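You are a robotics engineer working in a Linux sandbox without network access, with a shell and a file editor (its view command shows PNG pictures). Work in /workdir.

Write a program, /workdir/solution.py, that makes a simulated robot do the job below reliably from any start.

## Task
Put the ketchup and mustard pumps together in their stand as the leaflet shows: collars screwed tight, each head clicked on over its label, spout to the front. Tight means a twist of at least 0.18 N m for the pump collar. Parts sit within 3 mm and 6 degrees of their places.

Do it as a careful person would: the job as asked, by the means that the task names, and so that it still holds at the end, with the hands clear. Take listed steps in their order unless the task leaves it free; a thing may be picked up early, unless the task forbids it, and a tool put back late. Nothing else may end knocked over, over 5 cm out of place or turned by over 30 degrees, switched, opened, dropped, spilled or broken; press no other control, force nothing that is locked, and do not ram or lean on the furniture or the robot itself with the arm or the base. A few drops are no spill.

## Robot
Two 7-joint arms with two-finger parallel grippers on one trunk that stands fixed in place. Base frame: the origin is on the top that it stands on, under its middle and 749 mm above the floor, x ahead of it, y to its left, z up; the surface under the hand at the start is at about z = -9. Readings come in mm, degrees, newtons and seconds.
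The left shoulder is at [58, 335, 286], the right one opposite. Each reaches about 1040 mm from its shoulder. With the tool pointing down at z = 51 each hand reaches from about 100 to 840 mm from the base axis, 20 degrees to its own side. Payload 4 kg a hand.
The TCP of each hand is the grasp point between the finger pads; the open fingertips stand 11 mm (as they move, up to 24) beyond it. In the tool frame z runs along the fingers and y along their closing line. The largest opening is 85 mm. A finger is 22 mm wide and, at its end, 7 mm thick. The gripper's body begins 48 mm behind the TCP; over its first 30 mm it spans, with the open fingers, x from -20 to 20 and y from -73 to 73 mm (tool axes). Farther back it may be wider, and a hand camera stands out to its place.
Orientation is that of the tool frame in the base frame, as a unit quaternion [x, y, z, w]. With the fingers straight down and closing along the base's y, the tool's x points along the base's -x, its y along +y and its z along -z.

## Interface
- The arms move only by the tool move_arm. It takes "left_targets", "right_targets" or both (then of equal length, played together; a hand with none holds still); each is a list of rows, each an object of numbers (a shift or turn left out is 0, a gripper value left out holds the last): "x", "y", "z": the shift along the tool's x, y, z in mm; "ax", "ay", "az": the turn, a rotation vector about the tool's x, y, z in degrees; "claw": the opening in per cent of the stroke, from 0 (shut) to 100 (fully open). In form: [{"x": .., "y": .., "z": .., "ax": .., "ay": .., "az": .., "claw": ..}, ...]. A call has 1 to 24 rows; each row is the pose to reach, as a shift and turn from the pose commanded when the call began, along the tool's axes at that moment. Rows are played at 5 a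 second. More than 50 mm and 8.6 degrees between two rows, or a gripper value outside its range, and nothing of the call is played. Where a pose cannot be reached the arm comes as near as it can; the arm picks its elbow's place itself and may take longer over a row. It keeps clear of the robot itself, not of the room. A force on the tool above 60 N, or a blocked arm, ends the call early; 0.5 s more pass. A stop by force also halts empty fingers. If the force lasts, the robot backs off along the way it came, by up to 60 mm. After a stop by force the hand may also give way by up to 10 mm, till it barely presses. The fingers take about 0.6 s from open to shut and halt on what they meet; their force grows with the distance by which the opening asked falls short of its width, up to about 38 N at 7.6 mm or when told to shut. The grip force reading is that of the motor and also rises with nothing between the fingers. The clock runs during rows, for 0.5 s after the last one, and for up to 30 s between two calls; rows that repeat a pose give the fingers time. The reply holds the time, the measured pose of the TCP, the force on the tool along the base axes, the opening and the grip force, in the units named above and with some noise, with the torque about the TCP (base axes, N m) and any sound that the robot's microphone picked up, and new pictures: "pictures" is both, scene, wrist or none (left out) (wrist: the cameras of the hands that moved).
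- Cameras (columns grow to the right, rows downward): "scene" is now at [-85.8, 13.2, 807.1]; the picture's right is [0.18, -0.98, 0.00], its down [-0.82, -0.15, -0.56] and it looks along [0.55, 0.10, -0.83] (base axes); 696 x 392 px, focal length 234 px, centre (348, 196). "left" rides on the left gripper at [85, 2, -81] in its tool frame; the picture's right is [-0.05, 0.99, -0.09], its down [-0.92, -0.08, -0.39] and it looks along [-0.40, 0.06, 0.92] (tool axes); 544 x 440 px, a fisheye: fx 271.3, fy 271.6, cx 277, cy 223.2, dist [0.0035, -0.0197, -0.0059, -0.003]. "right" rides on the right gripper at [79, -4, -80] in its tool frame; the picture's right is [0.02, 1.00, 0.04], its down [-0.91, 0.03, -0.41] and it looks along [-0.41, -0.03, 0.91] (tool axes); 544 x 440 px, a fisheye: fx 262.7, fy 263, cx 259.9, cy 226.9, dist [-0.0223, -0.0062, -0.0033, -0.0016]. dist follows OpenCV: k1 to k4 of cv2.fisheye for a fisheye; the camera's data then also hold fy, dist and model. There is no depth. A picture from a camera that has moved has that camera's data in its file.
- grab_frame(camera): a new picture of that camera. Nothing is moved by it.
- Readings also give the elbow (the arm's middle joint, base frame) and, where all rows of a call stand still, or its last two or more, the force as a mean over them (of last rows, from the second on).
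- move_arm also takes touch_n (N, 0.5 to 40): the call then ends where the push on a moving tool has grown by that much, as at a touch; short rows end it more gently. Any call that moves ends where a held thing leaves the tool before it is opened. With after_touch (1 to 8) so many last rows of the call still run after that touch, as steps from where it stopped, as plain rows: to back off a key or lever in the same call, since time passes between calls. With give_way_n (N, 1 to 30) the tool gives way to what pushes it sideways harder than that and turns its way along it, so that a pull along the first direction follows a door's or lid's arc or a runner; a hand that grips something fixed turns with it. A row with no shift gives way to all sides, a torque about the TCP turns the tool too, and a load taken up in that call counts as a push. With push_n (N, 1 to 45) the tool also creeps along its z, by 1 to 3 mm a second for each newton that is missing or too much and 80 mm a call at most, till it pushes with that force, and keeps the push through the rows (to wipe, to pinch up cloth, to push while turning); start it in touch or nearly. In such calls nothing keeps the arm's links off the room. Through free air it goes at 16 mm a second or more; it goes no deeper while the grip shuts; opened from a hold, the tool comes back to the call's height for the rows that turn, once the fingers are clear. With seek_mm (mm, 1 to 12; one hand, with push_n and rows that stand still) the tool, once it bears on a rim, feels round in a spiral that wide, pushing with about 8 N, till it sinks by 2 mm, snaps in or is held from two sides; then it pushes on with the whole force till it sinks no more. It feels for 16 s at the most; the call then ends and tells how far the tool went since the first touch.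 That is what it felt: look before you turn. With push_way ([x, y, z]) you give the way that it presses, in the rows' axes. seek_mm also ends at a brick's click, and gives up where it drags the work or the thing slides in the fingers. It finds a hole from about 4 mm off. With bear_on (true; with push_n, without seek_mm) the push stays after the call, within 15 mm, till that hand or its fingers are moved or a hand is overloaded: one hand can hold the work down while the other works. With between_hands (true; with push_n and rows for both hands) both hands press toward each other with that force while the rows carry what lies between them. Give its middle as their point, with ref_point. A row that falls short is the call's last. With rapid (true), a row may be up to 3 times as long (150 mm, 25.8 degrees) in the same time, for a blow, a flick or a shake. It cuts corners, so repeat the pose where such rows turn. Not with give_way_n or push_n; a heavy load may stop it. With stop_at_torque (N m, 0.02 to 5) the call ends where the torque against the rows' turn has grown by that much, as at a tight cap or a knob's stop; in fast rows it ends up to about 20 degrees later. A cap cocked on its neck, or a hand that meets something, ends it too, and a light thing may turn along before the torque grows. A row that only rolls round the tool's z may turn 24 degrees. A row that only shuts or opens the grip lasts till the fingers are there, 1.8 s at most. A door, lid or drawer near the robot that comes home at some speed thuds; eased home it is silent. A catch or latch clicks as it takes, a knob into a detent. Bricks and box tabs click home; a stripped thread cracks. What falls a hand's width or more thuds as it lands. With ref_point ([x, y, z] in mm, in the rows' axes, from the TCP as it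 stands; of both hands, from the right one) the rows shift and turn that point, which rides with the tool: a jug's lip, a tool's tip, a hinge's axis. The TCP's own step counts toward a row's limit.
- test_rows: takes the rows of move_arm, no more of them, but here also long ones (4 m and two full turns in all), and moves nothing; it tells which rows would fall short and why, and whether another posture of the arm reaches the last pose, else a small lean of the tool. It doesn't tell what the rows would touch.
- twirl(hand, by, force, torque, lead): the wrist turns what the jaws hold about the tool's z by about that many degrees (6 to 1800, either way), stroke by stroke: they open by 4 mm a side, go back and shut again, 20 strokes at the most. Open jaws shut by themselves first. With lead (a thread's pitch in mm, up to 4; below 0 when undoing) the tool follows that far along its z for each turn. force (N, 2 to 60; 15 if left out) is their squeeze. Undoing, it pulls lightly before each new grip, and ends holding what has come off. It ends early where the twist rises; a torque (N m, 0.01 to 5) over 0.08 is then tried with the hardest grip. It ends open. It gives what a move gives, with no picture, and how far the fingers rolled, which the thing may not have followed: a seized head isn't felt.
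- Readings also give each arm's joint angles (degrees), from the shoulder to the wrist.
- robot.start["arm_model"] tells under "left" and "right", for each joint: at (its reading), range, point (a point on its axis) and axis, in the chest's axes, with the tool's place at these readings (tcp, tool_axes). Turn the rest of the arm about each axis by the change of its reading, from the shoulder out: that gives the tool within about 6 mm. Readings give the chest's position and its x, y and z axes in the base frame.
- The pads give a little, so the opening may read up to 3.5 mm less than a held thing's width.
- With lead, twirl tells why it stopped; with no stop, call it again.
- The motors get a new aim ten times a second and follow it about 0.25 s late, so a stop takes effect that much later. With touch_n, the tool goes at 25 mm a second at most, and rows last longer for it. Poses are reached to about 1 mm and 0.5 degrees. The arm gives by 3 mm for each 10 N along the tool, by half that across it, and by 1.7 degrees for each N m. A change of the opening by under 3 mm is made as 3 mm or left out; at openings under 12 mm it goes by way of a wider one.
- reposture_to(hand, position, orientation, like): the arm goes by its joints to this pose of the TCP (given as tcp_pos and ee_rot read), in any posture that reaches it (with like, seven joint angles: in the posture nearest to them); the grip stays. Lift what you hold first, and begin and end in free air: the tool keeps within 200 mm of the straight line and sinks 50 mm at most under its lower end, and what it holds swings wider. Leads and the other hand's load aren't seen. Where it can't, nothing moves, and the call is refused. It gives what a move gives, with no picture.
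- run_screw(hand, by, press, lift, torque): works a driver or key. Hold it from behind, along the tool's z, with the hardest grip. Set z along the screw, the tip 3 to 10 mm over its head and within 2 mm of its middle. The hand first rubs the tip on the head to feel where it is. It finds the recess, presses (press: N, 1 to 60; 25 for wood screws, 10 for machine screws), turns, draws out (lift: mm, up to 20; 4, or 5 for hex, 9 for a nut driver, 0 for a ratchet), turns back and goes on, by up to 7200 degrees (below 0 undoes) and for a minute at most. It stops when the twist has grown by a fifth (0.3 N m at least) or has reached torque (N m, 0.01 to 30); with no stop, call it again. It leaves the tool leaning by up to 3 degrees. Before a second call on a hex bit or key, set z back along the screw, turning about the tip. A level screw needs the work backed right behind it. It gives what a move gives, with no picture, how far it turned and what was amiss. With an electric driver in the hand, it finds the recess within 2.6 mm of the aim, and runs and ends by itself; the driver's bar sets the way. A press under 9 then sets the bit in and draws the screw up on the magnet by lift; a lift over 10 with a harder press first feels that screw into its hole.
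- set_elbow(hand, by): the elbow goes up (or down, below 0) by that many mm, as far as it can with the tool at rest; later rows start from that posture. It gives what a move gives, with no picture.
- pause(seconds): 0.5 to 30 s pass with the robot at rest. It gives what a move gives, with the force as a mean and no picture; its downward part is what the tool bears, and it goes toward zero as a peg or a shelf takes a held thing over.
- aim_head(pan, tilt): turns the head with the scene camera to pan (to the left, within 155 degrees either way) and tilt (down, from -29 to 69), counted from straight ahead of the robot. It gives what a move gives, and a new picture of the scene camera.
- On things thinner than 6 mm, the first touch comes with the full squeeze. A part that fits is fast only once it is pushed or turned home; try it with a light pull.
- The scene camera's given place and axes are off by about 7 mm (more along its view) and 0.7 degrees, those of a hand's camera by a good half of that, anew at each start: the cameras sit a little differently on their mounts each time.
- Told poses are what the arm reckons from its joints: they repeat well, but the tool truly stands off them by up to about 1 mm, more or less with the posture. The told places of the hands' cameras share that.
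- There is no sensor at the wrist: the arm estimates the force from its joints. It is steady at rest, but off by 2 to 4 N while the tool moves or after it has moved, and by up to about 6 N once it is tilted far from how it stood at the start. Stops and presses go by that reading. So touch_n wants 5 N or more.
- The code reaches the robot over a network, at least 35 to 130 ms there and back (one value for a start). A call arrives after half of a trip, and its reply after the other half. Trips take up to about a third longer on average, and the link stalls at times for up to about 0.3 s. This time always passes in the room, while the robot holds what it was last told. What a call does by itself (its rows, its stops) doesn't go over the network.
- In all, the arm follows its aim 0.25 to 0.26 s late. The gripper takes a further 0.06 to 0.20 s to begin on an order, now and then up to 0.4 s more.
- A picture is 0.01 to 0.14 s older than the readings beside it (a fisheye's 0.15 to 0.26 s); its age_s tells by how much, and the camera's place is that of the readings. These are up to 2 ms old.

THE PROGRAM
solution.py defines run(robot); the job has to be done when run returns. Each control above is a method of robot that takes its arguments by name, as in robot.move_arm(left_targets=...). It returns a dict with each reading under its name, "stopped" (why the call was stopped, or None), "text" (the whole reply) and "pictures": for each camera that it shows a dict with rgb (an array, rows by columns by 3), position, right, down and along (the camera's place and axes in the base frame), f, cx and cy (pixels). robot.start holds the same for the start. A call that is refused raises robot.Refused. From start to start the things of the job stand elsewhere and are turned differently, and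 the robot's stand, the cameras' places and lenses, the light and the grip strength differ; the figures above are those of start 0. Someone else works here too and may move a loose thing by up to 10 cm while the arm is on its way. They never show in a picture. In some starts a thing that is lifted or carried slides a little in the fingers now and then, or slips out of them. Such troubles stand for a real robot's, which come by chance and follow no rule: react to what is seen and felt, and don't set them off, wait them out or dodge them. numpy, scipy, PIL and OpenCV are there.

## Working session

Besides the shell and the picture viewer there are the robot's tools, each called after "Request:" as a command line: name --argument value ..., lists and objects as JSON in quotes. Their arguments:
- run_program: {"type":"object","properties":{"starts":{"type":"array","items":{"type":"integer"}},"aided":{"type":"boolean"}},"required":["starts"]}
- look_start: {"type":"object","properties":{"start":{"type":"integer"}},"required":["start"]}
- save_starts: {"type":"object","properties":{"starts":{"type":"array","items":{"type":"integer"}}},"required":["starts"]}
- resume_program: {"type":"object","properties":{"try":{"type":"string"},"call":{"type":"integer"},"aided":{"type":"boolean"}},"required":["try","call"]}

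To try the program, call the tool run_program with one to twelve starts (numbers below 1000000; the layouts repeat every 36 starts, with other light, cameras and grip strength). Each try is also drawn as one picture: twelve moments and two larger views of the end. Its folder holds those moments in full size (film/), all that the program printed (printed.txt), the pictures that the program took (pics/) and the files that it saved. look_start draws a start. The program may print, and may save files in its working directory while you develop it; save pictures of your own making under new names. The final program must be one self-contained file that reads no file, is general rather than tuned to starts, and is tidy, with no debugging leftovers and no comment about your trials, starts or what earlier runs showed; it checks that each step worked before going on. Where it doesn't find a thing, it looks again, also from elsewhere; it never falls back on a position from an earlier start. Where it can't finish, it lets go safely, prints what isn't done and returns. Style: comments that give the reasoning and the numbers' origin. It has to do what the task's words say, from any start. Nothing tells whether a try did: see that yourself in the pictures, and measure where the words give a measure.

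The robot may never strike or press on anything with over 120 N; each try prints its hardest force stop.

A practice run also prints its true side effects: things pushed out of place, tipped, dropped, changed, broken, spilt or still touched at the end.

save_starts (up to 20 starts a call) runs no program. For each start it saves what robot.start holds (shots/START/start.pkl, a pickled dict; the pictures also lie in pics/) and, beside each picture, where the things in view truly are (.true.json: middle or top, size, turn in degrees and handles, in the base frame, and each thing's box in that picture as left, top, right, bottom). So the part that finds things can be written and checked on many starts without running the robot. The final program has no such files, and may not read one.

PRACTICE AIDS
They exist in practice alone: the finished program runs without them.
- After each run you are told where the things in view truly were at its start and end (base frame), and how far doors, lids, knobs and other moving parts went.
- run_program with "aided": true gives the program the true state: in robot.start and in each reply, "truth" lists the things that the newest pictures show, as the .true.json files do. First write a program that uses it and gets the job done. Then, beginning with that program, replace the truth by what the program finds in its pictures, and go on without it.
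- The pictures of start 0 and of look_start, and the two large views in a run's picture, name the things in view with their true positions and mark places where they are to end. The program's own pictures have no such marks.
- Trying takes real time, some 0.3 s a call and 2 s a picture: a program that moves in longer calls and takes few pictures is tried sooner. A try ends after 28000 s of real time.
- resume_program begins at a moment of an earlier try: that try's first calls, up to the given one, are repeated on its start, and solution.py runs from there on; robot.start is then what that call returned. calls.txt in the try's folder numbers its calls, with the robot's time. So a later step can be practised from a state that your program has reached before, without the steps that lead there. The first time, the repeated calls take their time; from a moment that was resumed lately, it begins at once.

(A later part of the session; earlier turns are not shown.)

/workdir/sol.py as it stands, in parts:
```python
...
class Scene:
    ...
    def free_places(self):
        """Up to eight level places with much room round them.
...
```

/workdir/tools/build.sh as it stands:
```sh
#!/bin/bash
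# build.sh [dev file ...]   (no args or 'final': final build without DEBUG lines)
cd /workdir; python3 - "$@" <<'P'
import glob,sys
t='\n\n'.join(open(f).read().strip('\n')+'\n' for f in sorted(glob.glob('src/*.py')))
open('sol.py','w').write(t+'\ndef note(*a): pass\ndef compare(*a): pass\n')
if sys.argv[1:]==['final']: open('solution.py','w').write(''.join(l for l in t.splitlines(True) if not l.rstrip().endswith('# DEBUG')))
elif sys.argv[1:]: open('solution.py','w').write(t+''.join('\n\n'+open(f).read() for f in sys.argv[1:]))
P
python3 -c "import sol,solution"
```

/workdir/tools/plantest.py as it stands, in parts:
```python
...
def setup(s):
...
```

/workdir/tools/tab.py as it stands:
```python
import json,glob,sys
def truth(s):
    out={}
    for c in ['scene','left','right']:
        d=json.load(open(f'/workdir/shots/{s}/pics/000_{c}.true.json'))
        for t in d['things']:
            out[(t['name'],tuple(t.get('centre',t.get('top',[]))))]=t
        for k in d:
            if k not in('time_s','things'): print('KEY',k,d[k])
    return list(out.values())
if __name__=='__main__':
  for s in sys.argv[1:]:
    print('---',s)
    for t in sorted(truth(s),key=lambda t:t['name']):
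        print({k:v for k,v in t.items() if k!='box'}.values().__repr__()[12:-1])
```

View /workdir/m.png

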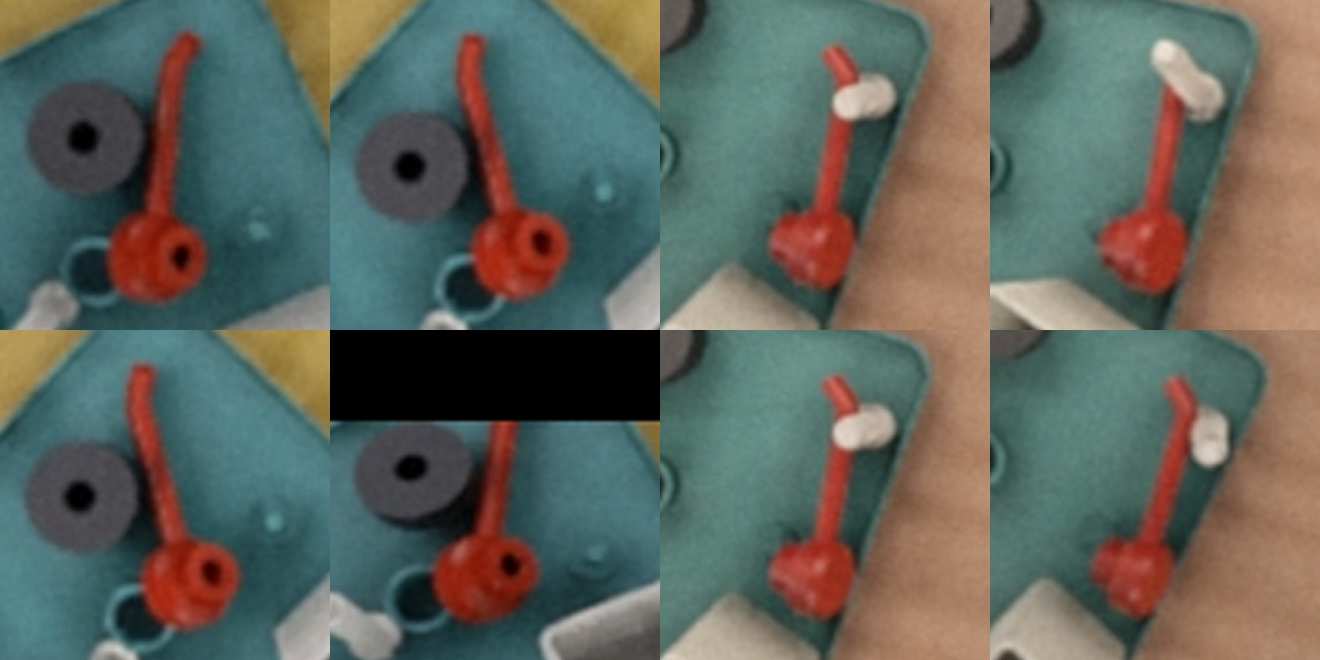

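```bash
cd /workdir && cat > /tmp/fp.py <<'E'
import sys; sys.path.insert(0,'/workdir/tools')
from plantest import *
for s in range(0,20,2):
    J=setup(s)
    if J:
        t=time.time(); P=J.scene.free_places(); print(s,'%.1fs'%(time.time()-t),[tuple(p[:2].round().astype(int).tolist()) for p in P])
E
python3 /tmp/fp.py 2>&1 | head -20; timeout 550 python3 tools/plantest.py head,barrel,plunger,spring 1 2>&1 | cut -c1-260 | head -24
```

```text
0 0.0s [(268, -43), (163, 2), (343, -103), (313, 47), (148, 92), (433, 137), (508, -253), (433, -133)]
2 0.0s [(328, 248), (343, 338), (238, 218), (388, 53), (88, 53), (583, 38), (598, 128), (598, 218)]
4 0.0s [(328, 257), (343, -43), (343, 62), (343, 152), (538, 32), (358, 347), (568, 302), (433, -28)]
6 0.0s [(283, 67), (193, 22), (343, 157), (343, -8), (388, -143), (583, 142), (613, -113), (598, 52)]
8 0.0s [(283, -87), (163, -12), (478, -237), (358, -162), (118, 78), (553, -177), (538, -312), (238, 198)]
10 0.0s [(118, 39), (253, -111), (358, 69), (328, -171), (148, -51), (418, -246), (568, -126), (208, 99)]
12 0.0s [(208, -54), (133, 6), (313, -144), (613, -234), (583, -69), (463, -294), (373, -219), (403, 126)]
14 0.0s [(178, 10), (268, -50), (343, -110), (433, -170), (163, 100), (628, -215), (493, -245), (433, 145)]
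16 0.0s [(133, -5), (283, -110), (463, -230), (358, 85), (358, -170), (283, 10), (583, -50), (553, -305)]
0: ba1:s1(88,30)>12 ba1:10 sp1:NOGRIP sp1:7 pl1:NOGRIP pl1:s2(93,30)>12 he5:s23(90,9)>s14(66,30)>s11(2,21)>1 he5:s22(90,11)>s14(66,30)>s11(2,22)>1 67s worst 21
1: ba1:s0(88,30)>12 ba1:7 sp1:12 sp1:s1(90,30)>12 pl1:NOGRIP pl1:s26(93,30)>16 he4:s21(66,30)>s11(2,15)>0 [must c4] he5:s26(90,7)>s14(66,27)>s11(2,15)>0 85s worst 23
2: ba1:s0(88,24)>10 ba1:s2(88,22)>7 sp1:s6(90,30)>6 sp1:NOGRIP pl1:8 pl1:14 he4:s14(66,27)>s11(2,21)>0 [must c4] he2:s30(66,30)>s11(2,8)>0 38s worst 11
3: [jar c5] ba1:s3(88,14)>22 ba1:s1(88,30)>6 sp1:s1(90,30)>6 sp1:8 pl1:7 pl1:s3(93,30)>18 he1:NOGRIP he3:NOGRIP 57s worst 23
4: ba1:9 ba1:17 sp1:s0(90,30)>19 sp1:s0(90,30)>7 pl1:13 pl1:16 he4:s15(66,30)>s12(2,27)>1 he4:s14(66,30)>s12(2,26)>2 36s worst 11
5: [barr c3] ba1:20 ba1:10 sp1:s0(90,30)>12 [spri c3] sp1:NOGRIP pl1:9 pl1:NOGRIP he3:s14(66,30)>s11(2,24)>2 [ketc c8] he5:s23(90,4)>s14(66,30)>s11(2,16)>1 89s worst 34
6: ba1:8 ba1:8 sp1:s1(90,30)>7 sp1:s0(90,30)>7 pl1:NOGRIP pl1:9 he3:s15(66,30)>s12(2,26)>3 he1:s12(2,21)>3 35s worst 14
7: ba1:6 ba1:7 [spri c3] sp1:12 sp1:s0(90,30)>8 pl1:s20(93,30)>7 pl1:17 he3:s14(66,27)>s12(2,14)>1 [ketc c5] he1:s26(66,30)>s12(2,8)>1 35s worst 11
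8: [jar c8] ba1:17 ba1:7 sp1:s1(90,30)>15 sp1:8 pl1:7 pl1:7 [coll c6] he5:s22(90,7)>s14(66,30)>s12(2,29)>2 he2:s30(66,30)>s12(2,24)>3 62s worst 23
9: ba1:s0(88,30)>6 ba1:s0(88,30)>7 sp1:s27(90,28)>6 sp1:NOGRIP pl1:14 pl1:14 he2:s13(2,24)>0 he4:s14(66,30)>s12(2,21)>1 35s worst 11
10: [jar c6] ba1:s1(88,30)>18 ba1:7 sp1:12 sp1:8 pl1:7 pl1:s2(93,30)>9 [coll c3] he4:s15(66,30)>s11(2,17)>0 he4:s17(66,30)>s11(2,15)>0 54s worst 13
11: ba1:s2(88,25)>6 ba1:9 sp1:7 sp1:s13(90,30)>15 pl1:13 pl1:NOGRIP he5:s22(90,6)>s14(66,26)>s12(2,9)>4 [must c4] he4:s15(66,18)>s12(2,13)>3 66s worst 25
12: ba1:7 ba1:17 sp1:7 sp1:23 pl1:s46(0,21)>0 pl1:12 he3:s14(66,30)>s11(2,18)>1 he1:s19(2,10)>1 55s worst 20
13: ba1:7 ba1:17 sp1:12 sp1:8 pl1:11 pl1:18 he4:s18(66,30)>s11(2,29)>1 he1:s15(2,21)>1 19s worst 9
14: ba1:7 ba1:8 sp1:7 sp1:s0(90,30)>13 pl1:13 pl1:s2(93,30)>7 he3:s38(66,30)>s12(2,21)>0 he4:s15(66,30)>s12(2,19)>1 38s worst 10
15: ba1:6 ba1:NOGRIP sp1:7 sp1:7 pl1:13 pl1:s2(93,30)>8 he5:s23(90,13)>s14(66,30)>s11(2,20)>4 [must c4] he2:s16(2,17)>2 36s worst 21
16: [jar c4] [barr c3] ba1:s4(88,4)>8 ba1:8 sp1:7 sp1:s1(90,30)>9 pl1:s10(93,30)>16 pl1:11 he5:s23(90,4)>s14(66,30)>s12(2,22)>3 he2:s25(66,30)>s12(2,22)>3 63s worst 24
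17: ba1:s2(88,30)>21 ba1:s0(88,30)>7 sp1:s0(90,28)>8 sp1:16 pl1:10 pl1:15 he4:s14(66,15)>s12(2,15)>3 he5:NOPUT 34s worst 10
18 no stand
19: ba1:7 ba1:s1(88,30)>12 sp1:s12(90,30)>6 sp1:11 pl1:14 pl1:s1(93,30)>14 he2:s12(2,18)>3 he4:s14(66,13)>s12(2,6)>3 65s worst 22
```

```bash
cd /workdir && tools/build.sh dev/log.py && python3 -c "import ast;ast.parse(open('solution.py').read())" && tail -3 solution.py
```

```text
    finally:
        j=_S.pop('job'); _S['arms']={a.side:(a.camera_error.pos,a.camera_error.rot,a.white) for a in j.arms}; _F.flush()
        pickle.dump(_S,open('log.pkl','wb'))
```

Request:
run_program --starts '[57,58,63,59,64,65]' --aided true

```text
start 57: the program ran to its end; ended at 1011 s after 676 calls; force stops 0; side effects: none; picture: runs/029_start57/film.png
truly, at the start (base frame, mm): sauce jar middle [615.0, -319.0, 45.0], turned -58.0 degrees; pump lid middle [573.0, -231.0, 10.0], turned -50.0 degrees; pump barrel middle [630.0, -89.0, 52.0], turned 18.0 degrees; pump spring middle [673.0, -263.0, 26.0], turned -50.0 degrees; pump plunger middle [673.0, -228.0, 44.0], turned 74.0 degrees; sauce jar middle [170.0, 183.0, 45.0], turned -53.0 degrees; pump lid middle [230.0, 102.0, 10.0], turned -94.0 degrees; pump barrel middle [285.0, 15.0, 52.0], turned -39.0 degrees; pump spring middle [199.0, 296.0, 22.0], turned -62.0 degrees; pump plunger middle [286.0, 198.0, 44.0], turned -110.0 degrees; pump collar middle [730.0, -214.0, 10.0], turned 138.0 degrees; ketchup pump head middle [771.0, -333.0, 6.0], turned 123.0 degrees; pump collar middle [349.0, 219.0, 10.0], turned 73.0 degrees; mustard pump head middle [268.0, 266.0, 15.0], turned 127.0 degrees; mustard pump tray middle [256.0, 175.0, 7.0], turned 127.0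 degrees; sauce pump leaflet middle [336.0, -467.0, 125.0], turned 146.0 degrees
truly, at the end (base frame, mm): sauce jar middle [426.0, -126.0, 48.0], turned -55.0 degrees; pump lid middle [426.0, -126.0, 102.0], turned -55.0 degrees; pump plunger middle [371.0, -46.0, 119.0], turned 110.0 degrees; sauce jar middle [371.0, -47.0, 48.0], turned -55.0 degrees; pump lid middle [371.0, -47.0, 102.0], turned -55.0 degrees; pump barrel middle [370.0, -47.0, 67.0], turned -36.0 degrees; pump plunger middle [427.0, -125.0, 119.0], turned -136.0 degrees; pump collar middle [371.0, -47.0, 117.0], turned -117.0 degrees; ketchup pump head middle [458.0, -104.0, 169.0], turned 124.0 degrees; pump collar middle [426.0, -126.0, 117.0], turned 163.0 degrees; mustard pump head middle [402.0, -25.0, 169.0], turned 124.0 degrees; sauce pump leaflet middle [336.0, -467.0, 125.0], turned 146.0 degrees
Both pumps are put together.

start 58: the program ran to its end; ended at 615 s after 349 calls; force stops 0; side effects: sp jar1 is still touched; picture: runs/029_start58/film.png
truly, at the start (base frame, mm): sauce jar middle [663.0, -355.0, 48.0], turned -43.0 degrees; pump lid middle [570.0, -303.0, 12.0], turned 148.0 degrees; pump barrel middle [628.0, -75.0, 55.0], turned -109.0 degrees; pump spring middle [522.0, -175.0, 24.0], turned -166.0 degrees; pump plunger middle [219.0, 152.0, 47.0], turned 40.0 degrees; sauce jar middle [41.0, 181.0, 44.0], turned -49.0 degrees; pump lid middle [254.0, 100.0, 12.0], turned 147.0 degrees; pump barrel middle [234.0, 353.0, 55.0], turned 9.0 degrees; pump spring middle [675.0, -245.0, 28.0], turned -83.0 degrees; pump plunger middle [304.0, 186.0, 47.0], turned -177.0 degrees; pump collar middle [707.0, -215.0, 12.0], turned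 163.0 degrees; ketchup pump head middle [746.0, -254.0, 17.0], turned 152.0 degrees; pump collar middle [346.0, 214.0, 12.0], turned -176.0 degrees; mustard pump head middle [278.0, 253.0, 17.0], turned 133.0 degrees; sauce pump stand middle [403.0, -76.0, 24.0], turned 131.0 degrees; sauce pump leaflet middle [424.0, -525.0, 123.0], turned 138.0 degrees
truly, at the end (base frame, mm): sauce jar middle [372.0, -39.0, 51.0], turned -49.0 degrees; pump lid middle [570.0, -303.0, 12.0], turned 148.0 degrees; pump spring middle [522.0, -175.0, 24.0], turned -166.0 degrees; pump plunger middle [219.0, 152.0, 47.0], turned 40.0 degrees; sauce jar middle [41.0, 180.0, 76.0], turned -49.0 degrees; pump lid middle [254.0, 100.0, 12.0], turned 147.0 degrees; pump barrel middle [234.0, 353.0, 55.0], turned 9.0 degrees; pump plunger middle [304.0, 186.0, 47.0], turned -177.0 degrees; ketchup pump head middle [746.0, -254.0, 17.0], turned 152.0 degrees; pump collar middle [346.0, 214.0, 12.0], turned -176.0 degrees; mustard pump head middle [278.0, 253.0, 17.0], turned 133.0 degrees; mustard pump tray middle [276.0, 159.0, 9.0], turned 133.0 degrees; sauce pump stand middle [403.0, -76.0, 24.0], turned 131.0 degrees
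Setback: there is no clear way for the left arm.
Setback: the jar lay so that it has to be put down and gripped anew.
Setback: the jar lay so that it has to be put down and gripped anew.
Setback: the jar lay so that it has to be put down and gripped anew.
Setback: there is no clear way for the right arm.
Setback: there is no clear way for the right arm.
Setback: there is no clear way for the right arm.
Setback: there is no clear way for the right arm.
Setback: there is no clear way for the right arm.
Setback: there is no clear way for the right arm.
The right hand can't be put to rest: there is no clear way for the right arm.
Not done: building in the ketchup pump's jar; building in the mustard pump's lid; building in the ketchup pump's lid; building in the mustard pump's barrel; building in the ketchup pump's barrel; building in the mustard pump's spring; building in the ketchup pump's spring; building in the mustard pump's plunger; building in the ketchup pump's plunger; building in the mustard pump's collar; building in the ketchup pump's collar; building in the mustard pump's head; building in the ketchup pump's head.

start 63: the program ran to its end; ended at 1037 s after 684 calls; force stops 0; side effects: none; picture: runs/029_start63/film.png
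truly, at the start (base frame, mm): sauce jar middle [453.0, -215.0, 43.0], turned -79.0 degrees; pump lid middle [450.0, -88.0, 7.0], turned -84.0 degrees; pump barrel middle [586.0, -111.0, 54.0], turned 79.0 degrees; pump spring middle [458.0, -9.0, 20.0], turned 95.0 degrees; pump plunger middle [562.0, -147.0, 42.0], turned 132.0 degrees; sauce jar middle [502.0, 457.0, 43.0], turned -91.0 degrees; pump lid middle [508.0, 363.0, 7.0], turned -91.0 degrees; pump barrel middle [532.0, 561.0, 50.0], turned 166.0 degrees; pump spring middle [657.0, 274.0, 20.0], turned -145.0 degrees; pump plunger middle [612.0, 415.0, 42.0], turned -45.0 degrees; pump collar middle [592.0, -185.0, 7.0], turned 7.0 degrees; ketchup pump head middle [448.0, -311.0, 4.0], turned -65.0 degrees; pump collar middle [663.0, 410.0, 7.0], turned 12.0 degrees; mustard pump head middle [637.0, 481.0, 12.0], turned 91.0 degrees; mustard pump tray middle [573.0, 414.0, 5.0], turned 91.0 degrees; sauce pump leaflet middle [215.0, -62.0, 119.0], turned 97.0 degrees
truly, at the end (base frame, mm): sauce jar middle [494.0, 86.0, 46.0], turned -94.0 degrees; pump lid middle [494.0, 86.0, 100.0], turned -94.0 degrees; pump plunger middle [495.0, 85.0, 117.0], turned 159.0 degrees; sauce jar middle [502.0, 182.0, 46.0], turned -94.0 degrees; pump lid middle [502.0, 182.0, 100.0], turned -94.0 degrees; pump collar middle [502.0, 182.0, 115.0], turned -128.0 degrees; ketchup pump head middle [532.0, 82.0, 168.0], turned 86.0 degrees; pump collar middle [494.0, 86.0, 115.0], turned -180.0 degrees; mustard pump head middle [540.0, 179.0, 168.0], turned 86.0 degrees; mustard pump tray middle [573.0, 414.0, 5.0], turned 91.0 degrees
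Both pumps are put together.

start 59: the program ran to its end; ended at 1001 s after 683 calls; force stops 0; side effects: none; picture: runs/029_start59/film.png
truly, at the start (base frame, mm): sauce jar middle [501.0, -324.0, 43.0], turned 90.0 degrees; pump lid middle [516.0, -227.0, 8.0], turned -110.0 degrees; pump barrel middle [656.0, -134.0, 50.0], turned -156.0 degrees; pump spring middle [639.0, -410.0, 20.0], turned 98.0 degrees; pump plunger middle [585.0, -284.0, 42.0], turned -152.0 degrees; sauce jar middle [456.0, 369.0, 43.0], turned -84.0 degrees; pump lid middle [480.0, 282.0, 8.0], turned 101.0 degrees; pump barrel middle [627.0, 196.0, 50.0], turned -105.0 degrees; pump spring middle [572.0, 160.0, 20.0], turned -52.0 degrees; pump plunger middle [562.0, 324.0, 42.0], turned 155.0 degrees; pump collar middle [676.0, -260.0, 8.0], turned -177.0 degrees; ketchup pump head middle [635.0, -336.0, 13.0], turned 93.0 degrees; pump collar middle [621.0, 345.0, 8.0], turned -67.0 degrees; mustard pump head middle [580.0, 391.0, 13.0], turned 96.0 degrees; sauce pump leaflet middle [254.0, -212.0, 116.0], turned 97.0 degrees; sauce pump stand middle [498.0, -1.0, 20.0], turned 100.0 degrees
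truly, at the end (base frame, mm): sauce jar middle [507.0, -48.0, 46.0], turned 99.0 degrees; pump lid middle [507.0, -48.0, 99.0], turned -80.0 degrees; pump plunger middle [493.0, 45.0, 115.0], turned -114.0 degrees; sauce jar middle [492.0, 45.0, 46.0], turned -80.0 degrees; pump lid middle [492.0, 45.0, 99.0], turned 100.0 degrees; pump plunger middle [507.0, -48.0, 115.0], turned 102.0 degrees; pump collar middle [492.0, 45.0, 114.0], turned 98.0 degrees; ketchup pump head middle [544.0, -42.0, 165.0], turned 99.0 degrees; pump collar middle [507.0, -48.0, 114.0], turned -99.0 degrees; mustard pump head middle [529.0, 51.0, 165.0], turned 99.0 degrees
Both pumps are put together.

start 64: the program ran to its end; ended at 1056 s after 694 calls; force stops 0; side effects: none; picture: runs/029_start64/film.png
truly, at the start (base frame, mm): sauce jar middle [429.0, -172.0, 51.0], turned -98.0 degrees; pump lid middle [443.0, -71.0, 15.0], turned 43.0 degrees; pump barrel middle [669.0, -130.0, 57.0], turned -169.0 degrees; pump spring middle [393.0, 26.0, 27.0], turned -2.0 degrees; pump plunger middle [539.0, -129.0, 50.0], turned 15.0 degrees; sauce jar middle [508.0, 494.0, 51.0], turned -89.0 degrees; pump lid middle [509.0, 402.0, 15.0], turned -77.0 degrees; pump barrel middle [386.0, 405.0, 57.0], turned 95.0 degrees; pump spring middle [546.0, 583.0, 27.0], turned -68.0 degrees; pump plunger middle [599.0, 459.0, 50.0], turned -109.0 degrees; pump collar middle [631.0, 15.0, 11.0], turned 24.0 degrees; ketchup pump head middle [555.0, -198.0, 20.0], turned 82.0 degrees; pump collar middle [650.0, 433.0, 15.0], turned 127.0 degrees; mustard pump head middle [636.0, 504.0, 20.0], turned 91.0 degrees; sauce pump leaflet middle [176.0, -53.0, 126.0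], turned 94.0 degrees; mustard pump tray middle [573.0, 437.0, 12.0], turned 91.0 degrees
truly, at the end (base frame, mm): sauce jar middle [482.0, 134.0, 53.0], turned -96.0 degrees; pump lid middle [492.0, 230.0, 108.0], turned 85.0 degrees; sauce jar middle [492.0, 230.0, 53.0], turned -96.0 degrees; pump lid middle [483.0, 135.0, 108.0], turned -96.0 degrees; pump plunger middle [483.0, 135.0, 124.0], turned -144.0 degrees; pump collar middle [492.0, 230.0, 123.0], turned -106.0 degrees; ketchup pump head middle [521.0, 130.0, 175.0], turned 83.0 degrees; pump collar middle [483.0, 135.0, 123.0], turned -36.0 degrees; mustard pump head middle [531.0, 226.0, 174.0], turned 84.0 degrees; mustard pump tray middle [573.0, 437.0, 12.0], turned 91.0 degrees
Setback: the lid is not where it should be.
Both pumps are put together.

start 65: the program ran to its end; ended at 1068 s after 677 calls; force stops 0; side effects: none; picture: runs/029_start65/film.png
truly, at the start (base frame, mm): sauce jar middle [705.0, -360.0, 41.0], turned 141.0 degrees; pump lid middle [578.0, -164.0, 10.0], turned 120.0 degrees; pump barrel middle [813.0, -160.0, 52.0], turned -40.0 degrees; pump spring middle [650.0, -120.0, 26.0], turned -139.0 degrees; pump plunger middle [680.0, -142.0, 44.0], turned 143.0 degrees; sauce jar middle [154.0, 186.0, 45.0], turned 127.0 degrees; pump lid middle [232.0, 130.0, 10.0], turned -28.0 degrees; pump barrel middle [118.0, 269.0, 52.0], turned 53.0 degrees; pump spring middle [259.0, -9.0, 22.0], turned 22.0 degrees; pump plunger middle [266.0, 220.0, 44.0], turned 114.0 degrees; pump collar middle [734.0, -126.0, 10.0], turned -168.0 degrees; ketchup pump head middle [750.0, -259.0, 9.0], turned 23.0 degrees; pump collar middle [322.0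, 243.0, 10.0], turned -133.0 degrees; mustard pump head middle [236.0, 283.0, 15.0], turned 136.0 degrees; sauce pump leaflet middle [427.0, -453.0, 123.0], turned 140.0 degrees; mustard pump tray middle [239.0, 192.0, 8.0], turned 136.0 degrees
truly, at the end (base frame, mm): sauce jar middle [377.0, -7.0, 48.0], turned 136.0 degrees; pump lid middle [445.0, -73.0, 102.0], turned 136.0 degrees; pump barrel middle [445.0, -73.0, 67.0], turned -20.0 degrees; pump plunger middle [446.0, -73.0, 118.0], turned 161.0 degrees; sauce jar middle [446.0, -73.0, 48.0], turned 136.0 degrees; pump lid middle [377.0, -6.0, 102.0], turned -43.0 degrees; pump plunger middle [377.0, -6.0, 118.0], turned 101.0 degrees; pump collar middle [445.0, -73.0, 117.0], turned 13.0 degrees; ketchup pump head middle [471.0, -45.0, 168.0], turned 137.0 degrees; pump collar middle [377.0, -6.0, 117.0], turned 18.0 degrees; mustard pump head middle [403.0, 21.0, 168.0], turned 136.0 degrees; sauce pump leaflet middle [427.0, -453.0, 123.0], turned 140.0 degrees
Both pumps are put together.
```

```bash
cd /workdir; awk '/PLAN/{c++} c>=2' runs/029_start58/log.txt | grep -v credible | cut -c1-190 | grep -v -E "w 85\.[0-9]" | head -110
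```

```text
    PLAN jar left None cost 7.1 lean 24/24 width 3 open 17
128 199.2 r move 5  [372.6, -40.0, 315.6] w 71.2 F [-0.2, 0.5, -1.5] 
130 203.5 r move 18  [369.8, -615.5, 329.2] w 71.2 F [-0.2, -0.1, -1.4] 
    SETBACK there is no clear way for the left arm
    PLAN jar left None cost 8.0 lean 24/24 width 3 open 17
144 229.4 l move 17  [87.9, 213.0, 314.7] w 16.4 F [-3.0, 0.2, -1.4] 
146 231.9 l move 5  [87.2, 214.2, 221.2] w 16.4 F [-1.6, 0.3, -1.5] 
147 232.8 l move 1 {'pictures': 'wrist'} [87.2, 215.1, 221.4] w 16.4 F [-2.0, 0.8, -0.8] 
    jar x1 1.02 moved [ 0.9 -0.3 0. ] err [-0. -0.5 1.1] yaw 0.0 tilt 0.0/0
    jar x1 1.02 moved [-0.1 0.1 -0.2] err [-0.1 -0.4 0.9] yaw 0.1 tilt 0.0/0
149 234.6 l move 5  [88.7, 213.0, 136.4] w 16.4 F [-2.2, 0.2, -2.1] 
150 235.5 l move 1 {'pictures': 'wrist'} [88.8, 213.3, 136.5] w 16.4 F [-2.6, 0.1, -2.7] 
    jar x1 0.90 moved [ 0.4 -0.1 0. ] err [ 0.3 -0.5 0.9] yaw -0.1 tilt 0.0/0
    jar x1 0.95 moved [-0.3 0.1 -0.1] err [ 0.1 -0.4 0.7] yaw 0.0 tilt 0.0/0
152 237.0 l move 3  [89.0, 213.3, 125.7] w 16.4 F [-2.8, 0.2, -1.7] 
153 239.4 l move 9 {'touch_n': 8} [88.7, 212.8, 92.9] w 16.4 F [-2.0, -1.6, -0.7] 
154 240.7 l move 2  [88.8, 212.8, 92.9] w 2.8 F [-2.0, -1.6, -0.8] 
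156 242.4 l move 5  [89.0, 213.2, 125.2] w 2.8 F [-4.1, -0.6, -3.3] 
    SETBACK the jar lay so that it has to be put down and gripped anew
157 243.4 l move 2  [88.9, 213.4, 124.9] w 2.8 F [-4.1, -0.7, -3.3] 
159 253.6 l move 6  [88.8, 212.9, 236.0] w 2.8 F [-2.7, -0.1, -3.8] 
161 255.0 l move 3  [88.8, 213.1, 234.1] w 2.8 F [-3.5, -0.5, -3.0] 
163 256.4 l move 3  [88.2, 213.8, 222.3] w 2.8 F [-3.7, -0.7, -2.3] 
    PUT ASIDE jar [ 41.1 180.6 44.7] tilt 0 lean 24
164 261.8 l move 24 {'touch_n': 8} [88.7, 214.0, 104.5] w 2.8 F [-2.0, -0.2, -2.8] 
165 264.5 l move 14 {'touch_n': 8} [89.4, 213.2, 93.0] w 2.8 F [-3.0, -1.5, -0.8] {'stopped': 'row 10 (left hand): F changed by as much as was asked; the commanded p', 'stopped in row 10 (le
166 265.7 l move 2  [89.4, 213.2, 93.0] w 16.8 F [-3.2, -1.4, -1.2] 
168 268.1 l move 8  [89.4, 213.5, 315.8] w 16.8 F [-3.1, -0.3, -2.9] 
    stand x2 1.02 moved [-0. 0.8 0. ] err [ 0.6 -0.4 0.7] yaw -0.3 tilt 0.0/0
    stand x2 1.01 moved [ 0.2 -0.1 0. ] err [ 0.8 -0.5 0.7] yaw -0.2 tilt 0.0/0
    PLAN jar left None cost 8.0 lean 24/24 width 3 open 17
194 309.1 l move 11  [91.7, 212.5, 315.1] w 16.8 F [-2.7, 0.0, -1.6] 
196 310.8 l move 5  [91.8, 211.5, 223.0] w 16.8 F [-1.7, -2.2, -1.5] 
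197 311.7 l move 1 {'pictures': 'wrist'} [91.9, 211.3, 223.4] w 16.8 F [-1.7, -2.2, -1.5] 
    jar x1 0.79 moved [-0.9 0.5 0. ] err [ 1.6 -1.7 3.9] yaw 0.1 tilt 0.0/0
    jar x1 0.98 moved [-0.8 0.9 -2.1] err [ 0.8 -0.8 1.8] yaw 0.1 tilt 0.0/0
199 313.6 l move 5  [89.4, 212.9, 137.5] w 16.8 F [-2.1, -1.3, 0.5] 
200 314.4 l move 1 {'pictures': 'wrist'} [89.5, 212.9, 137.9] w 16.8 F [-1.9, -1.1, 0.5] 
    jar x1 0.81 moved [ 0.6 -0.9 0. ] err [ 1.5 -1.7 1.8] yaw 0.3 tilt 0.0/0
    jar x1 0.93 moved [-1.1 1.1 -1.2] err [ 0.4 -0.6 0.7] yaw 0.2 tilt 0.0/0
202 315.9 l move 3  [89.7, 213.1, 125.7] w 16.8 F [-1.6, 0.2, 0.1] 
203 318.3 l move 9 {'touch_n': 8} [88.7, 213.2, 92.4] w 16.8 F [-2.1, -0.7, -0.5] 
204 319.8 l move 2  [88.7, 213.1, 92.5] w 2.8 F [-1.7, -0.9, -0.7] 
206 321.5 l move 5  [88.9, 213.2, 124.9] w 2.8 F [-3.3, 0.0, -3.3] 
    SETBACK the jar lay so that it has to be put down and gripped anew
207 322.6 l move 2  [88.8, 213.3, 124.7] w 2.8 F [-3.3, -0.1, -3.1] 
209 332.9 l move 6  [89.2, 213.3, 234.7] w 2.8 F [-3.8, 0.2, -4.1] 
211 334.3 l move 3  [87.7, 213.7, 233.7] w 2.8 F [-3.5, 1.3, -3.2] 
213 335.7 l move 3  [89.4, 213.0, 223.3] w 2.8 F [-3.8, -0.9, -2.4] 
    PUT ASIDE jar [ 41.4 180.4 44.7] tilt 0 lean 24
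214 341.1 l move 24 {'touch_n': 8} [88.7, 213.3, 104.2] w 2.8 F [-3.2, 0.7, -1.1] 
215 344.0 l move 14 {'touch_n': 8} [89.3, 212.8, 92.2] w 2.8 F [-4.1, -0.2, -0.5] {'stopped': 'row 11 (left hand): F changed by as much as was asked; the commanded p', 'stopped in row 11 (le
216 345.2 l move 2  [89.3, 212.8, 92.2] w 16.8 F [-4.4, -0.1, -1.0] 
218 347.6 l move 8  [89.3, 212.9, 315.2] w 16.8 F [-4.3, 0.6, -1.6] 
220 349.8 l move 7  [233.0, 88.6, 313.6] w 84.8 F [-2.5, 1.0, -0.7] 
221 350.6 l move 1 {'pictures': 'wrist'} [232.6, 88.7, 313.8] w 84.8 F [-1.9, 0.9, -0.7] 
223 352.7 l move 6  [322.5, 190.0, 314.6] w 84.8 F [-3.9, -1.4, -1.1] 
224 353.5 l move 1 {'pictures': 'wrist'} [322.6, 189.8, 314.5] w 84.8 F [-3.8, -1.4, -0.6] 
226 355.5 l move 6  [463.8, 136.7, 316.1] w 84.8 F [-2.8, -1.0, -1.2] 
227 356.3 l move 1 {'pictures': 'wrist'} [463.2, 136.8, 316.0] w 84.8 F [-3.0, -1.1, -1.1] 
229 358.7 l move 8  [300.4, -45.5, 313.8] w 84.8 F [-1.9, -0.3, -1.7] 
230 359.6 l move 1 {'pictures': 'wrist'} [300.3, -45.7, 313.8] w 84.8 F [-1.9, -0.3, -1.7] 
    stand x2 1.01 moved [0.1 0. 0. ] err [ 0.9 -0.5 0.7] yaw -0.2 tilt 0.0/0
232 365.6 l move 6  [233.0, 90.5, 315.2] w 84.8 F [-1.3, -0.4, -1.9] 
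233 366.5 l move 1 {'pictures': 'wrist'} [233.1, 90.0, 315.0] w 84.8 F [-1.4, -0.7, -2.0] 
235 368.5 l move 6  [321.8, 190.6, 314.6] w 84.8 F [-3.2, 0.1, -1.4] 
236 369.3 l move 1 {'pictures': 'wrist'} [321.7, 190.1, 314.5] w 84.8 F [-3.5, 0.1, -1.2] 
238 371.3 l move 6  [464.2, 136.6, 314.0] w 84.8 F [-1.9, 0.1, -0.8] 
239 372.1 l move 1 {'pictures': 'wrist'} [464.6, 136.8, 314.4] w 84.8 F [-2.1, -0.1, -0.5] 
241 374.5 l move 8  [299.2, -45.4, 315.6] w 84.8 F [-2.3, -0.6, -3.4] 
242 375.4 l move 1 {'pictures': 'wrist'} [299.7, -45.1, 315.4] w 84.8 F [-2.2, -0.7, -3.5] 
    stand x2 1.02 moved [-0.3 0. 0. ] err [ 0.6 -0.4 0.7] yaw -0.3 tilt 0.0/0
244 384.8 l move 24  [447.8, 577.9, 317.0] w 84.8 F [-1.1, 0.0, -0.3] 
245 385.6 l move 1 {'pictures': 'wrist'} [448.2, 577.4, 317.0] w 84.8 F [-0.8, 0.0, -0.2] 
247 388.0 l move 8  [428.2, 730.3, 314.6] w 84.8 F [-3.7, -0.9, -1.2] 
248 388.9 l move 1 {'pictures': 'wrist'} [427.8, 730.4, 315.2] w 84.8 F [-3.9, -0.9, -1.2] 
250 391.8 l move 7  [608.3, 639.4, 314.7] w 84.8 F [-1.6, 0.2, -0.8] 
251 392.6 l move 1 {'pictures': 'wrist'} [608.3, 639.5, 314.6] w 84.8 F [-1.8, 0.1, -1.0] 
253 395.2 l move 9  [745.7, 405.5, 315.2] w 84.8 F [-2.0, 0.3, -2.6] 
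254 396.1 l move 1 {'pictures': 'wrist'} [745.7, 405.7, 315.0] w 84.8 F [-1.9, 0.6, -2.7] 
256 398.4 l move 7  [719.7, 234.3, 314.7] w 84.8 F [-3.2, 0.9, 0.6] 
257 400.0 l move 1 {'pictures': 'wrist'} [720.8, 234.9, 315.2] w 84.8 F [-3.7, 1.1, 0.6] 
259 402.4 l move 8  [640.5, 12.6, 315.6] w 84.8 F [-1.2, -0.4, -1.5] 
260 403.2 l move 1 {'pictures': 'wrist'} [640.7, 12.8, 315.1] w 84.8 F [-1.5, -0.1, -1.6] 
262 406.4 l move 12  [463.7, 121.9, 314.2] w 84.8 F [-2.4, -1.7, -0.9] 
263 407.2 l move 1 {'pictures': 'wrist'} [464.0, 121.8, 314.0] w 84.8 F [-2.7, -1.5, -1.1] 
265 409.4 l move 7  [308.4, 104.2, 314.8] w 84.8 F [-0.5, -0.7, -1.9] 
266 410.2 l move 1 {'pictures': 'wrist'} [308.9, 104.2, 314.6] w 84.8 F [-0.4, -0.6, -2.0] 
268 413.6 l move 13  [302.9, 177.9, 315.4] w 84.8 F [-1.4, -0.6, -0.6] 
269 414.5 l move 1 {'pictures': 'wrist'} [303.0, 177.6, 315.4] w 84.8 F [-1.4, -0.6, -0.3] 
271 416.9 l move 8  [359.4, 320.8, 315.5] w 84.8 F [-2.2, -1.4, -2.3] 
272 417.7 l move 1 {'pictures': 'wrist'} [359.9, 320.4, 315.7] w 84.8 F [-2.1, -1.7, -2.2] 
274 420.7 l move 11  [486.9, 442.2, 314.8] w 84.8 F [-2.2, -1.6, -1.5] 
275 421.5 l move 1 {'pictures': 'wrist'} [486.8, 441.9, 315.2] w 84.8 F [-2.0, -1.8, -1.5] 
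277 424.5 l move 11  [539.8, 310.1, 315.4] w 84.8 F [-0.1, -1.0, -4.0] 
278 425.4 l move 1 {'pictures': 'wrist'} [539.8, 310.6, 315.0] w 84.8 F [-0.1, -0.1, -3.1] 
280 428.9 l move 13  [475.1, 269.9, 315.0] w 84.8 F [-2.2, 1.2, -0.9] 
281 429.7 l move 1 {'pictures': 'wrist'} [475.3, 269.8, 315.0] w 84.8 F [-2.3, 0.6, -0.9] 
283 431.3 l move 4  [474.9, 270.1, 365.5] w 84.8 F [-1.2, -0.9, -2.7] 
284 435.6 l repo 0  [475.2, 269.9, 365.5] w 84.8 F [-1.6, -0.5, -2.0] 
286 438.6 l move 11  [371.3, 617.1, 329.2] w 84.8 F [-2.3, -1.5, -1.0] 
    stand x2 0.88 moved [ 0.3 -1.1 0. ] err [ 0.8 -1.5 0.7] yaw -0.3 tilt 0.0/0
    PLAN jar right None cost 8.2 lean 32/32 width 3 open 17
330 511.0 r move 18  [67.7, 162.6, 366.1] w 16.8 F [0.4, 0.0, -0.4] 
332 513.0 r move 6  [69.0, 163.6, 223.8] w 16.8 F [0.5, -0.5, 0.2] 
333 513.8 r move 1 {'pictures': 'wrist'} [68.9, 163.5, 224.3] w 16.8 F [0.7, -0.7, -0.1] 
    jar x1 0.74 moved [-0.5 2.3 0. ] err [ 2.9 -0. 4.1] yaw -1.2 tilt 0.0/0
    jar x1 1.02 moved [-1.1 -0.1 -3.1] err [ 1.8 -0.2 1.1] yaw -0.6 tilt 0.0/0
335 515.9 r move 6  [67.0, 166.1, 136.0] w 16.8 F [-0.3, -0.5, -0.8] 
336 516.7 r move 1 {'pictures': 'wrist'} [66.8, 166.1, 135.9] w 16.8 F [-0.4, -0.8, -0.5] 
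```

View /workdir/runs/029_start58/film.png

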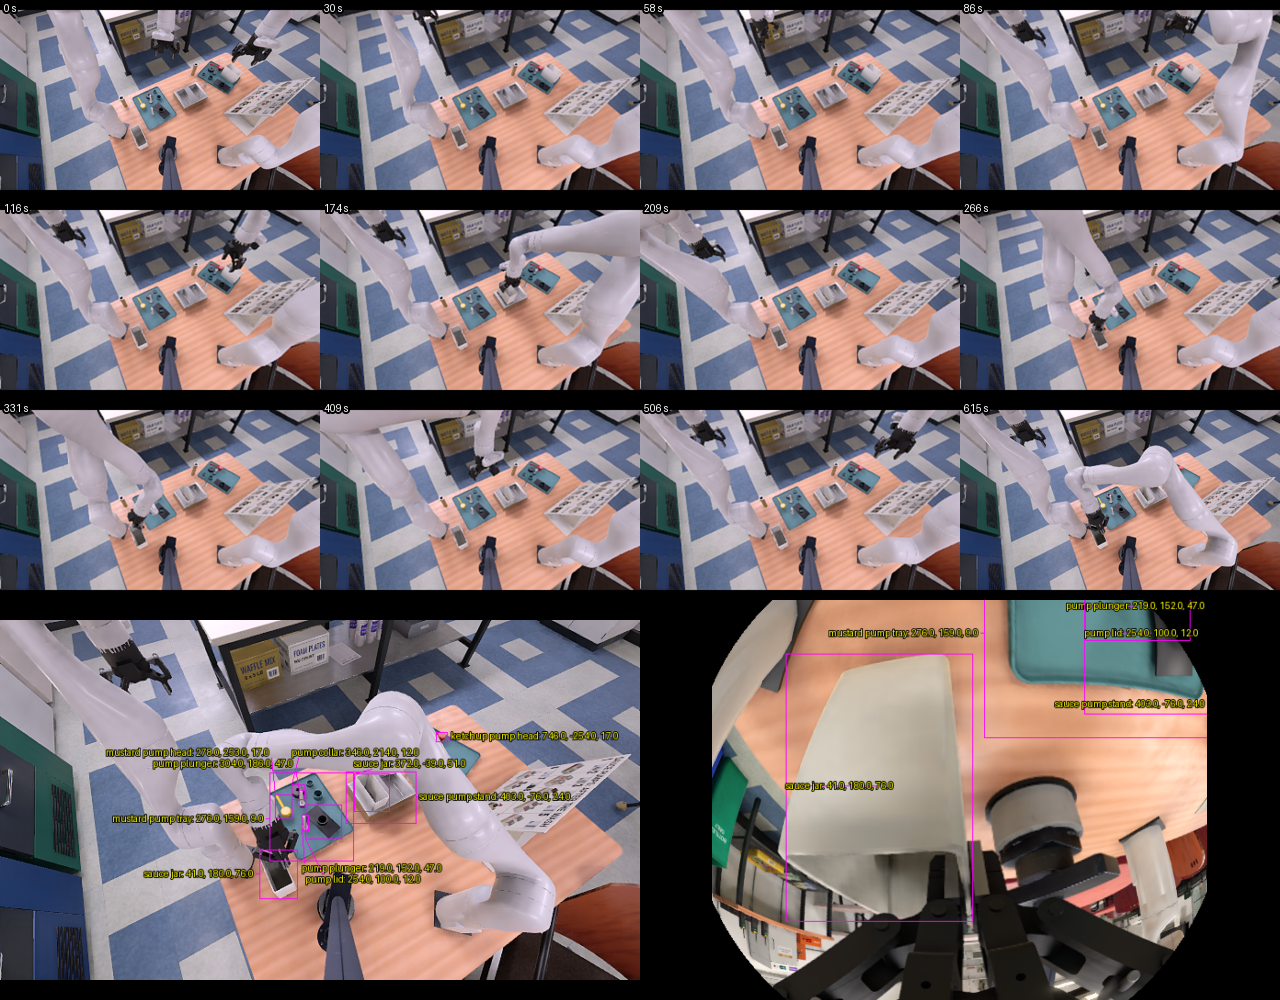

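Request:
save_starts --starts '[20,21,22,23,24,25,26,27,28,29]'

```text
shots/20: start.pkl, pics/000_scene.true.json, pics/000_right.true.json, pics/000_left.true.json
shots/21: start.pkl, pics/000_scene.true.json, pics/000_right.true.json, pics/000_left.true.json
shots/22: start.pkl, pics/000_scene.true.json, pics/000_right.true.json, pics/000_left.true.json
shots/23: start.pkl, pics/000_scene.true.json, pics/000_right.true.json, pics/000_left.true.json
shots/24: start.pkl, pics/000_scene.true.json, pics/000_right.true.json, pics/000_left.true.json
shots/25: start.pkl, pics/000_scene.true.json, pics/000_right.true.json, pics/000_left.true.json
shots/26: start.pkl, pics/000_scene.true.json, pics/000_right.true.json, pics/000_left.true.json
shots/27: start.pkl, pics/000_scene.true.json, pics/000_right.true.json, pics/000_left.true.json
shots/28: start.pkl, pics/000_scene.true.json, pics/000_right.true.json, pics/000_left.true.json
shots/29: start.pkl, pics/000_scene.true.json, pics/000_right.true.json, pics/000_left.true.json
```

```bash
cd /workdir && cat tools/tab.py | head -30; cat src/05_hand.py; sed -n '/^def hand_down/,/^class/p;/^class Pose/,$p' src/00_head.py
```

```text
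import json,glob,sys
def truth(s):
    out={}
    for c in ['scene','left','right']:
        d=json.load(open(f'/workdir/shots/{s}/pics/000_{c}.true.json'))
        for t in d['things']:
            out[(t['name'],tuple(t.get('centre',t.get('top',[]))))]=t
        for k in d:
            if k not in('time_s','things'): print('KEY',k,d[k])
    return list(out.values())
if __name__=='__main__':
  for s in sys.argv[1:]:
    print('---',s)
    for t in sorted(truth(s),key=lambda t:t['name']):
        print({k:v for k,v in t.items() if k!='box'}.values().__repr__()[12:-1])
# ---------------------------------------------------------------- the hand's shape

STROKE = 85.0
PIECES_IN_SIGHT = 9     # the fingers and the palm; the other pieces lie behind the hand's own camera


def finger_reach(opening):
    """How far the fingertips stand beyond the TCP: 11 mm open, 24 shut, swinging on 57 mm links."""
    return np.sqrt(57.15 ** 2 - (opening / 2 - 5.6) ** 2) - 32.6


def along_outline(corners, step):
    """Points at most `step` apart round a closed outline, its corners among them."""
    corners = np.asarray(corners, float)
    return np.vstack([np.linspace(a, b, int(norm(b - a) / step) + 1, endpoint=False)
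                      for a, b in zip(corners, np.roll(corners, -1, 0))])


@functools.lru_cache(None)
def hand_pieces(opening):
    """The hand as convex pieces, each a cloud of surface points in the tool frame.

    The sizes are those of the robot's description, the rest as one hand's camera sees the other.
    """
    pad, tip = opening / 2, finger_reach(opening)

    def prism(outline, x_from, x_to, step):
        rim = along_outline(outline, step)
        return np.array([(x, y, z) for x in np.linspace(x_from, x_to, int((x_to - x_from) / step) + 2) for y, z in rim])

    finger = [
        prism([(pad, tip), (pad + 7, tip), (pad + 13, tip - 5), (pad + 15, tip - 38), (pad, tip - 38)], -11, 11, 4),
        prism([(pad + 2, tip - 38), (pad + 15, tip - 35), (pad + 33, tip - 47), (pad + 33, tip - 57),
               (pad + 2, tip - 52)], -14, 14, 6),
        prism([(pad + 1, tip - 40), (pad + 14, tip - 40), (pad + 14, tip - 50), (20, -82), (6, -76)], -20, 20, 6),
        prism([(pad + 20, tip - 50), (pad + 33, tip - 50), (74, tip - 92), (58, tip - 98)], -14, 14, 6),
    ]
    body = [prism([(-22, -62), (22, -62), (44, -80), (44, -140), (-44, -140), (-44, -80)], -38, 38, 8),
            prism([(-22, -74), (22, -74), (22, -130), (-22, -130)], -60, 104, 8),     # the camera on its bracket
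            prism([(-46, -130), (46, -130), (46, -190), (-46, -190)], -42, 82, 16)]    # the wrist
    return finger + [piece * [1, -1, 1] for piece in finger] + body
class Pose:
    """A rigid frame: where its origin is and how its axes (the columns of rot) point."""

    def __init__(self, pos=(0, 0, 0), rot=None):
        self.pos = np.array(pos, float)
        self.rot = np.eye(3) if rot is None else rot

    def __matmul__(self, other):
        return Pose(self.outer(other.pos), self.rot @ other.rot)

    def inverse(self):
        rot = np.linalg.inv(self.rot)   # with the transpose, rounding errors would triple at each measurement
        return Pose(-rot @ self.pos, rot)

    def outer(self, points):
        """Points given in this frame, seen from the frame that it lies in."""
        return np.asarray(points) @ self.rot.T + self.pos

    def inner(self, points):
        return (np.asarray(points) - self.pos) @ self.rot

    def shifted(self, shift):
        return Pose(self.pos + shift, self.rot)

    def at_height(self, z):
        return Pose([self.pos[0], self.pos[1], z], self.rot)

    def toward(self, other, share):
        """The pose that lies so much of the way to another."""
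        swing = turn_vector(self.rot.T @ other.rot)
        return Pose(self.pos + share * (other.pos - self.pos), self.rot @ turn(share * swing))

    def angle_to(self, other):
        return np.degrees(np.arccos(np.clip(((self.rot * other.rot).sum() - 1) / 2, -1, 1)))

    @property
    def yaw(self):
        return heading(self.rot[:, 0])

    @property
    def tilt(self):
        return np.degrees(np.arccos(np.clip(self.rot[2, 2], -1, 1)))

    @property
    def lean(self):
        """For a tool: how far it is from pointing straight down."""
        return 180 - self.tilt


def hand_down(yaw, lean=0.0):
def hand_down(yaw, lean=0.0):
    """Tool axes with the fingers down and the camera's side (tool x) toward yaw.
    """Tool axes with the fingers down and the camera's side (tool x) toward yaw.


    A lean turns the tool about its closing line, so the pads stay upright; above 0 it takes the
    A lean turns the tool about its closing line, so the pads stay upright; above 0 it takes the
    wrist toward the camera's side.
    wrist toward the camera's side.
    """
    """
    return about_z(yaw) @ about_y(lean) @ np.diag([1.0, -1.0, -1.0])
    return about_z(yaw) @ about_y(lean) @ np.diag([1.0, -1.0, -1.0])
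```

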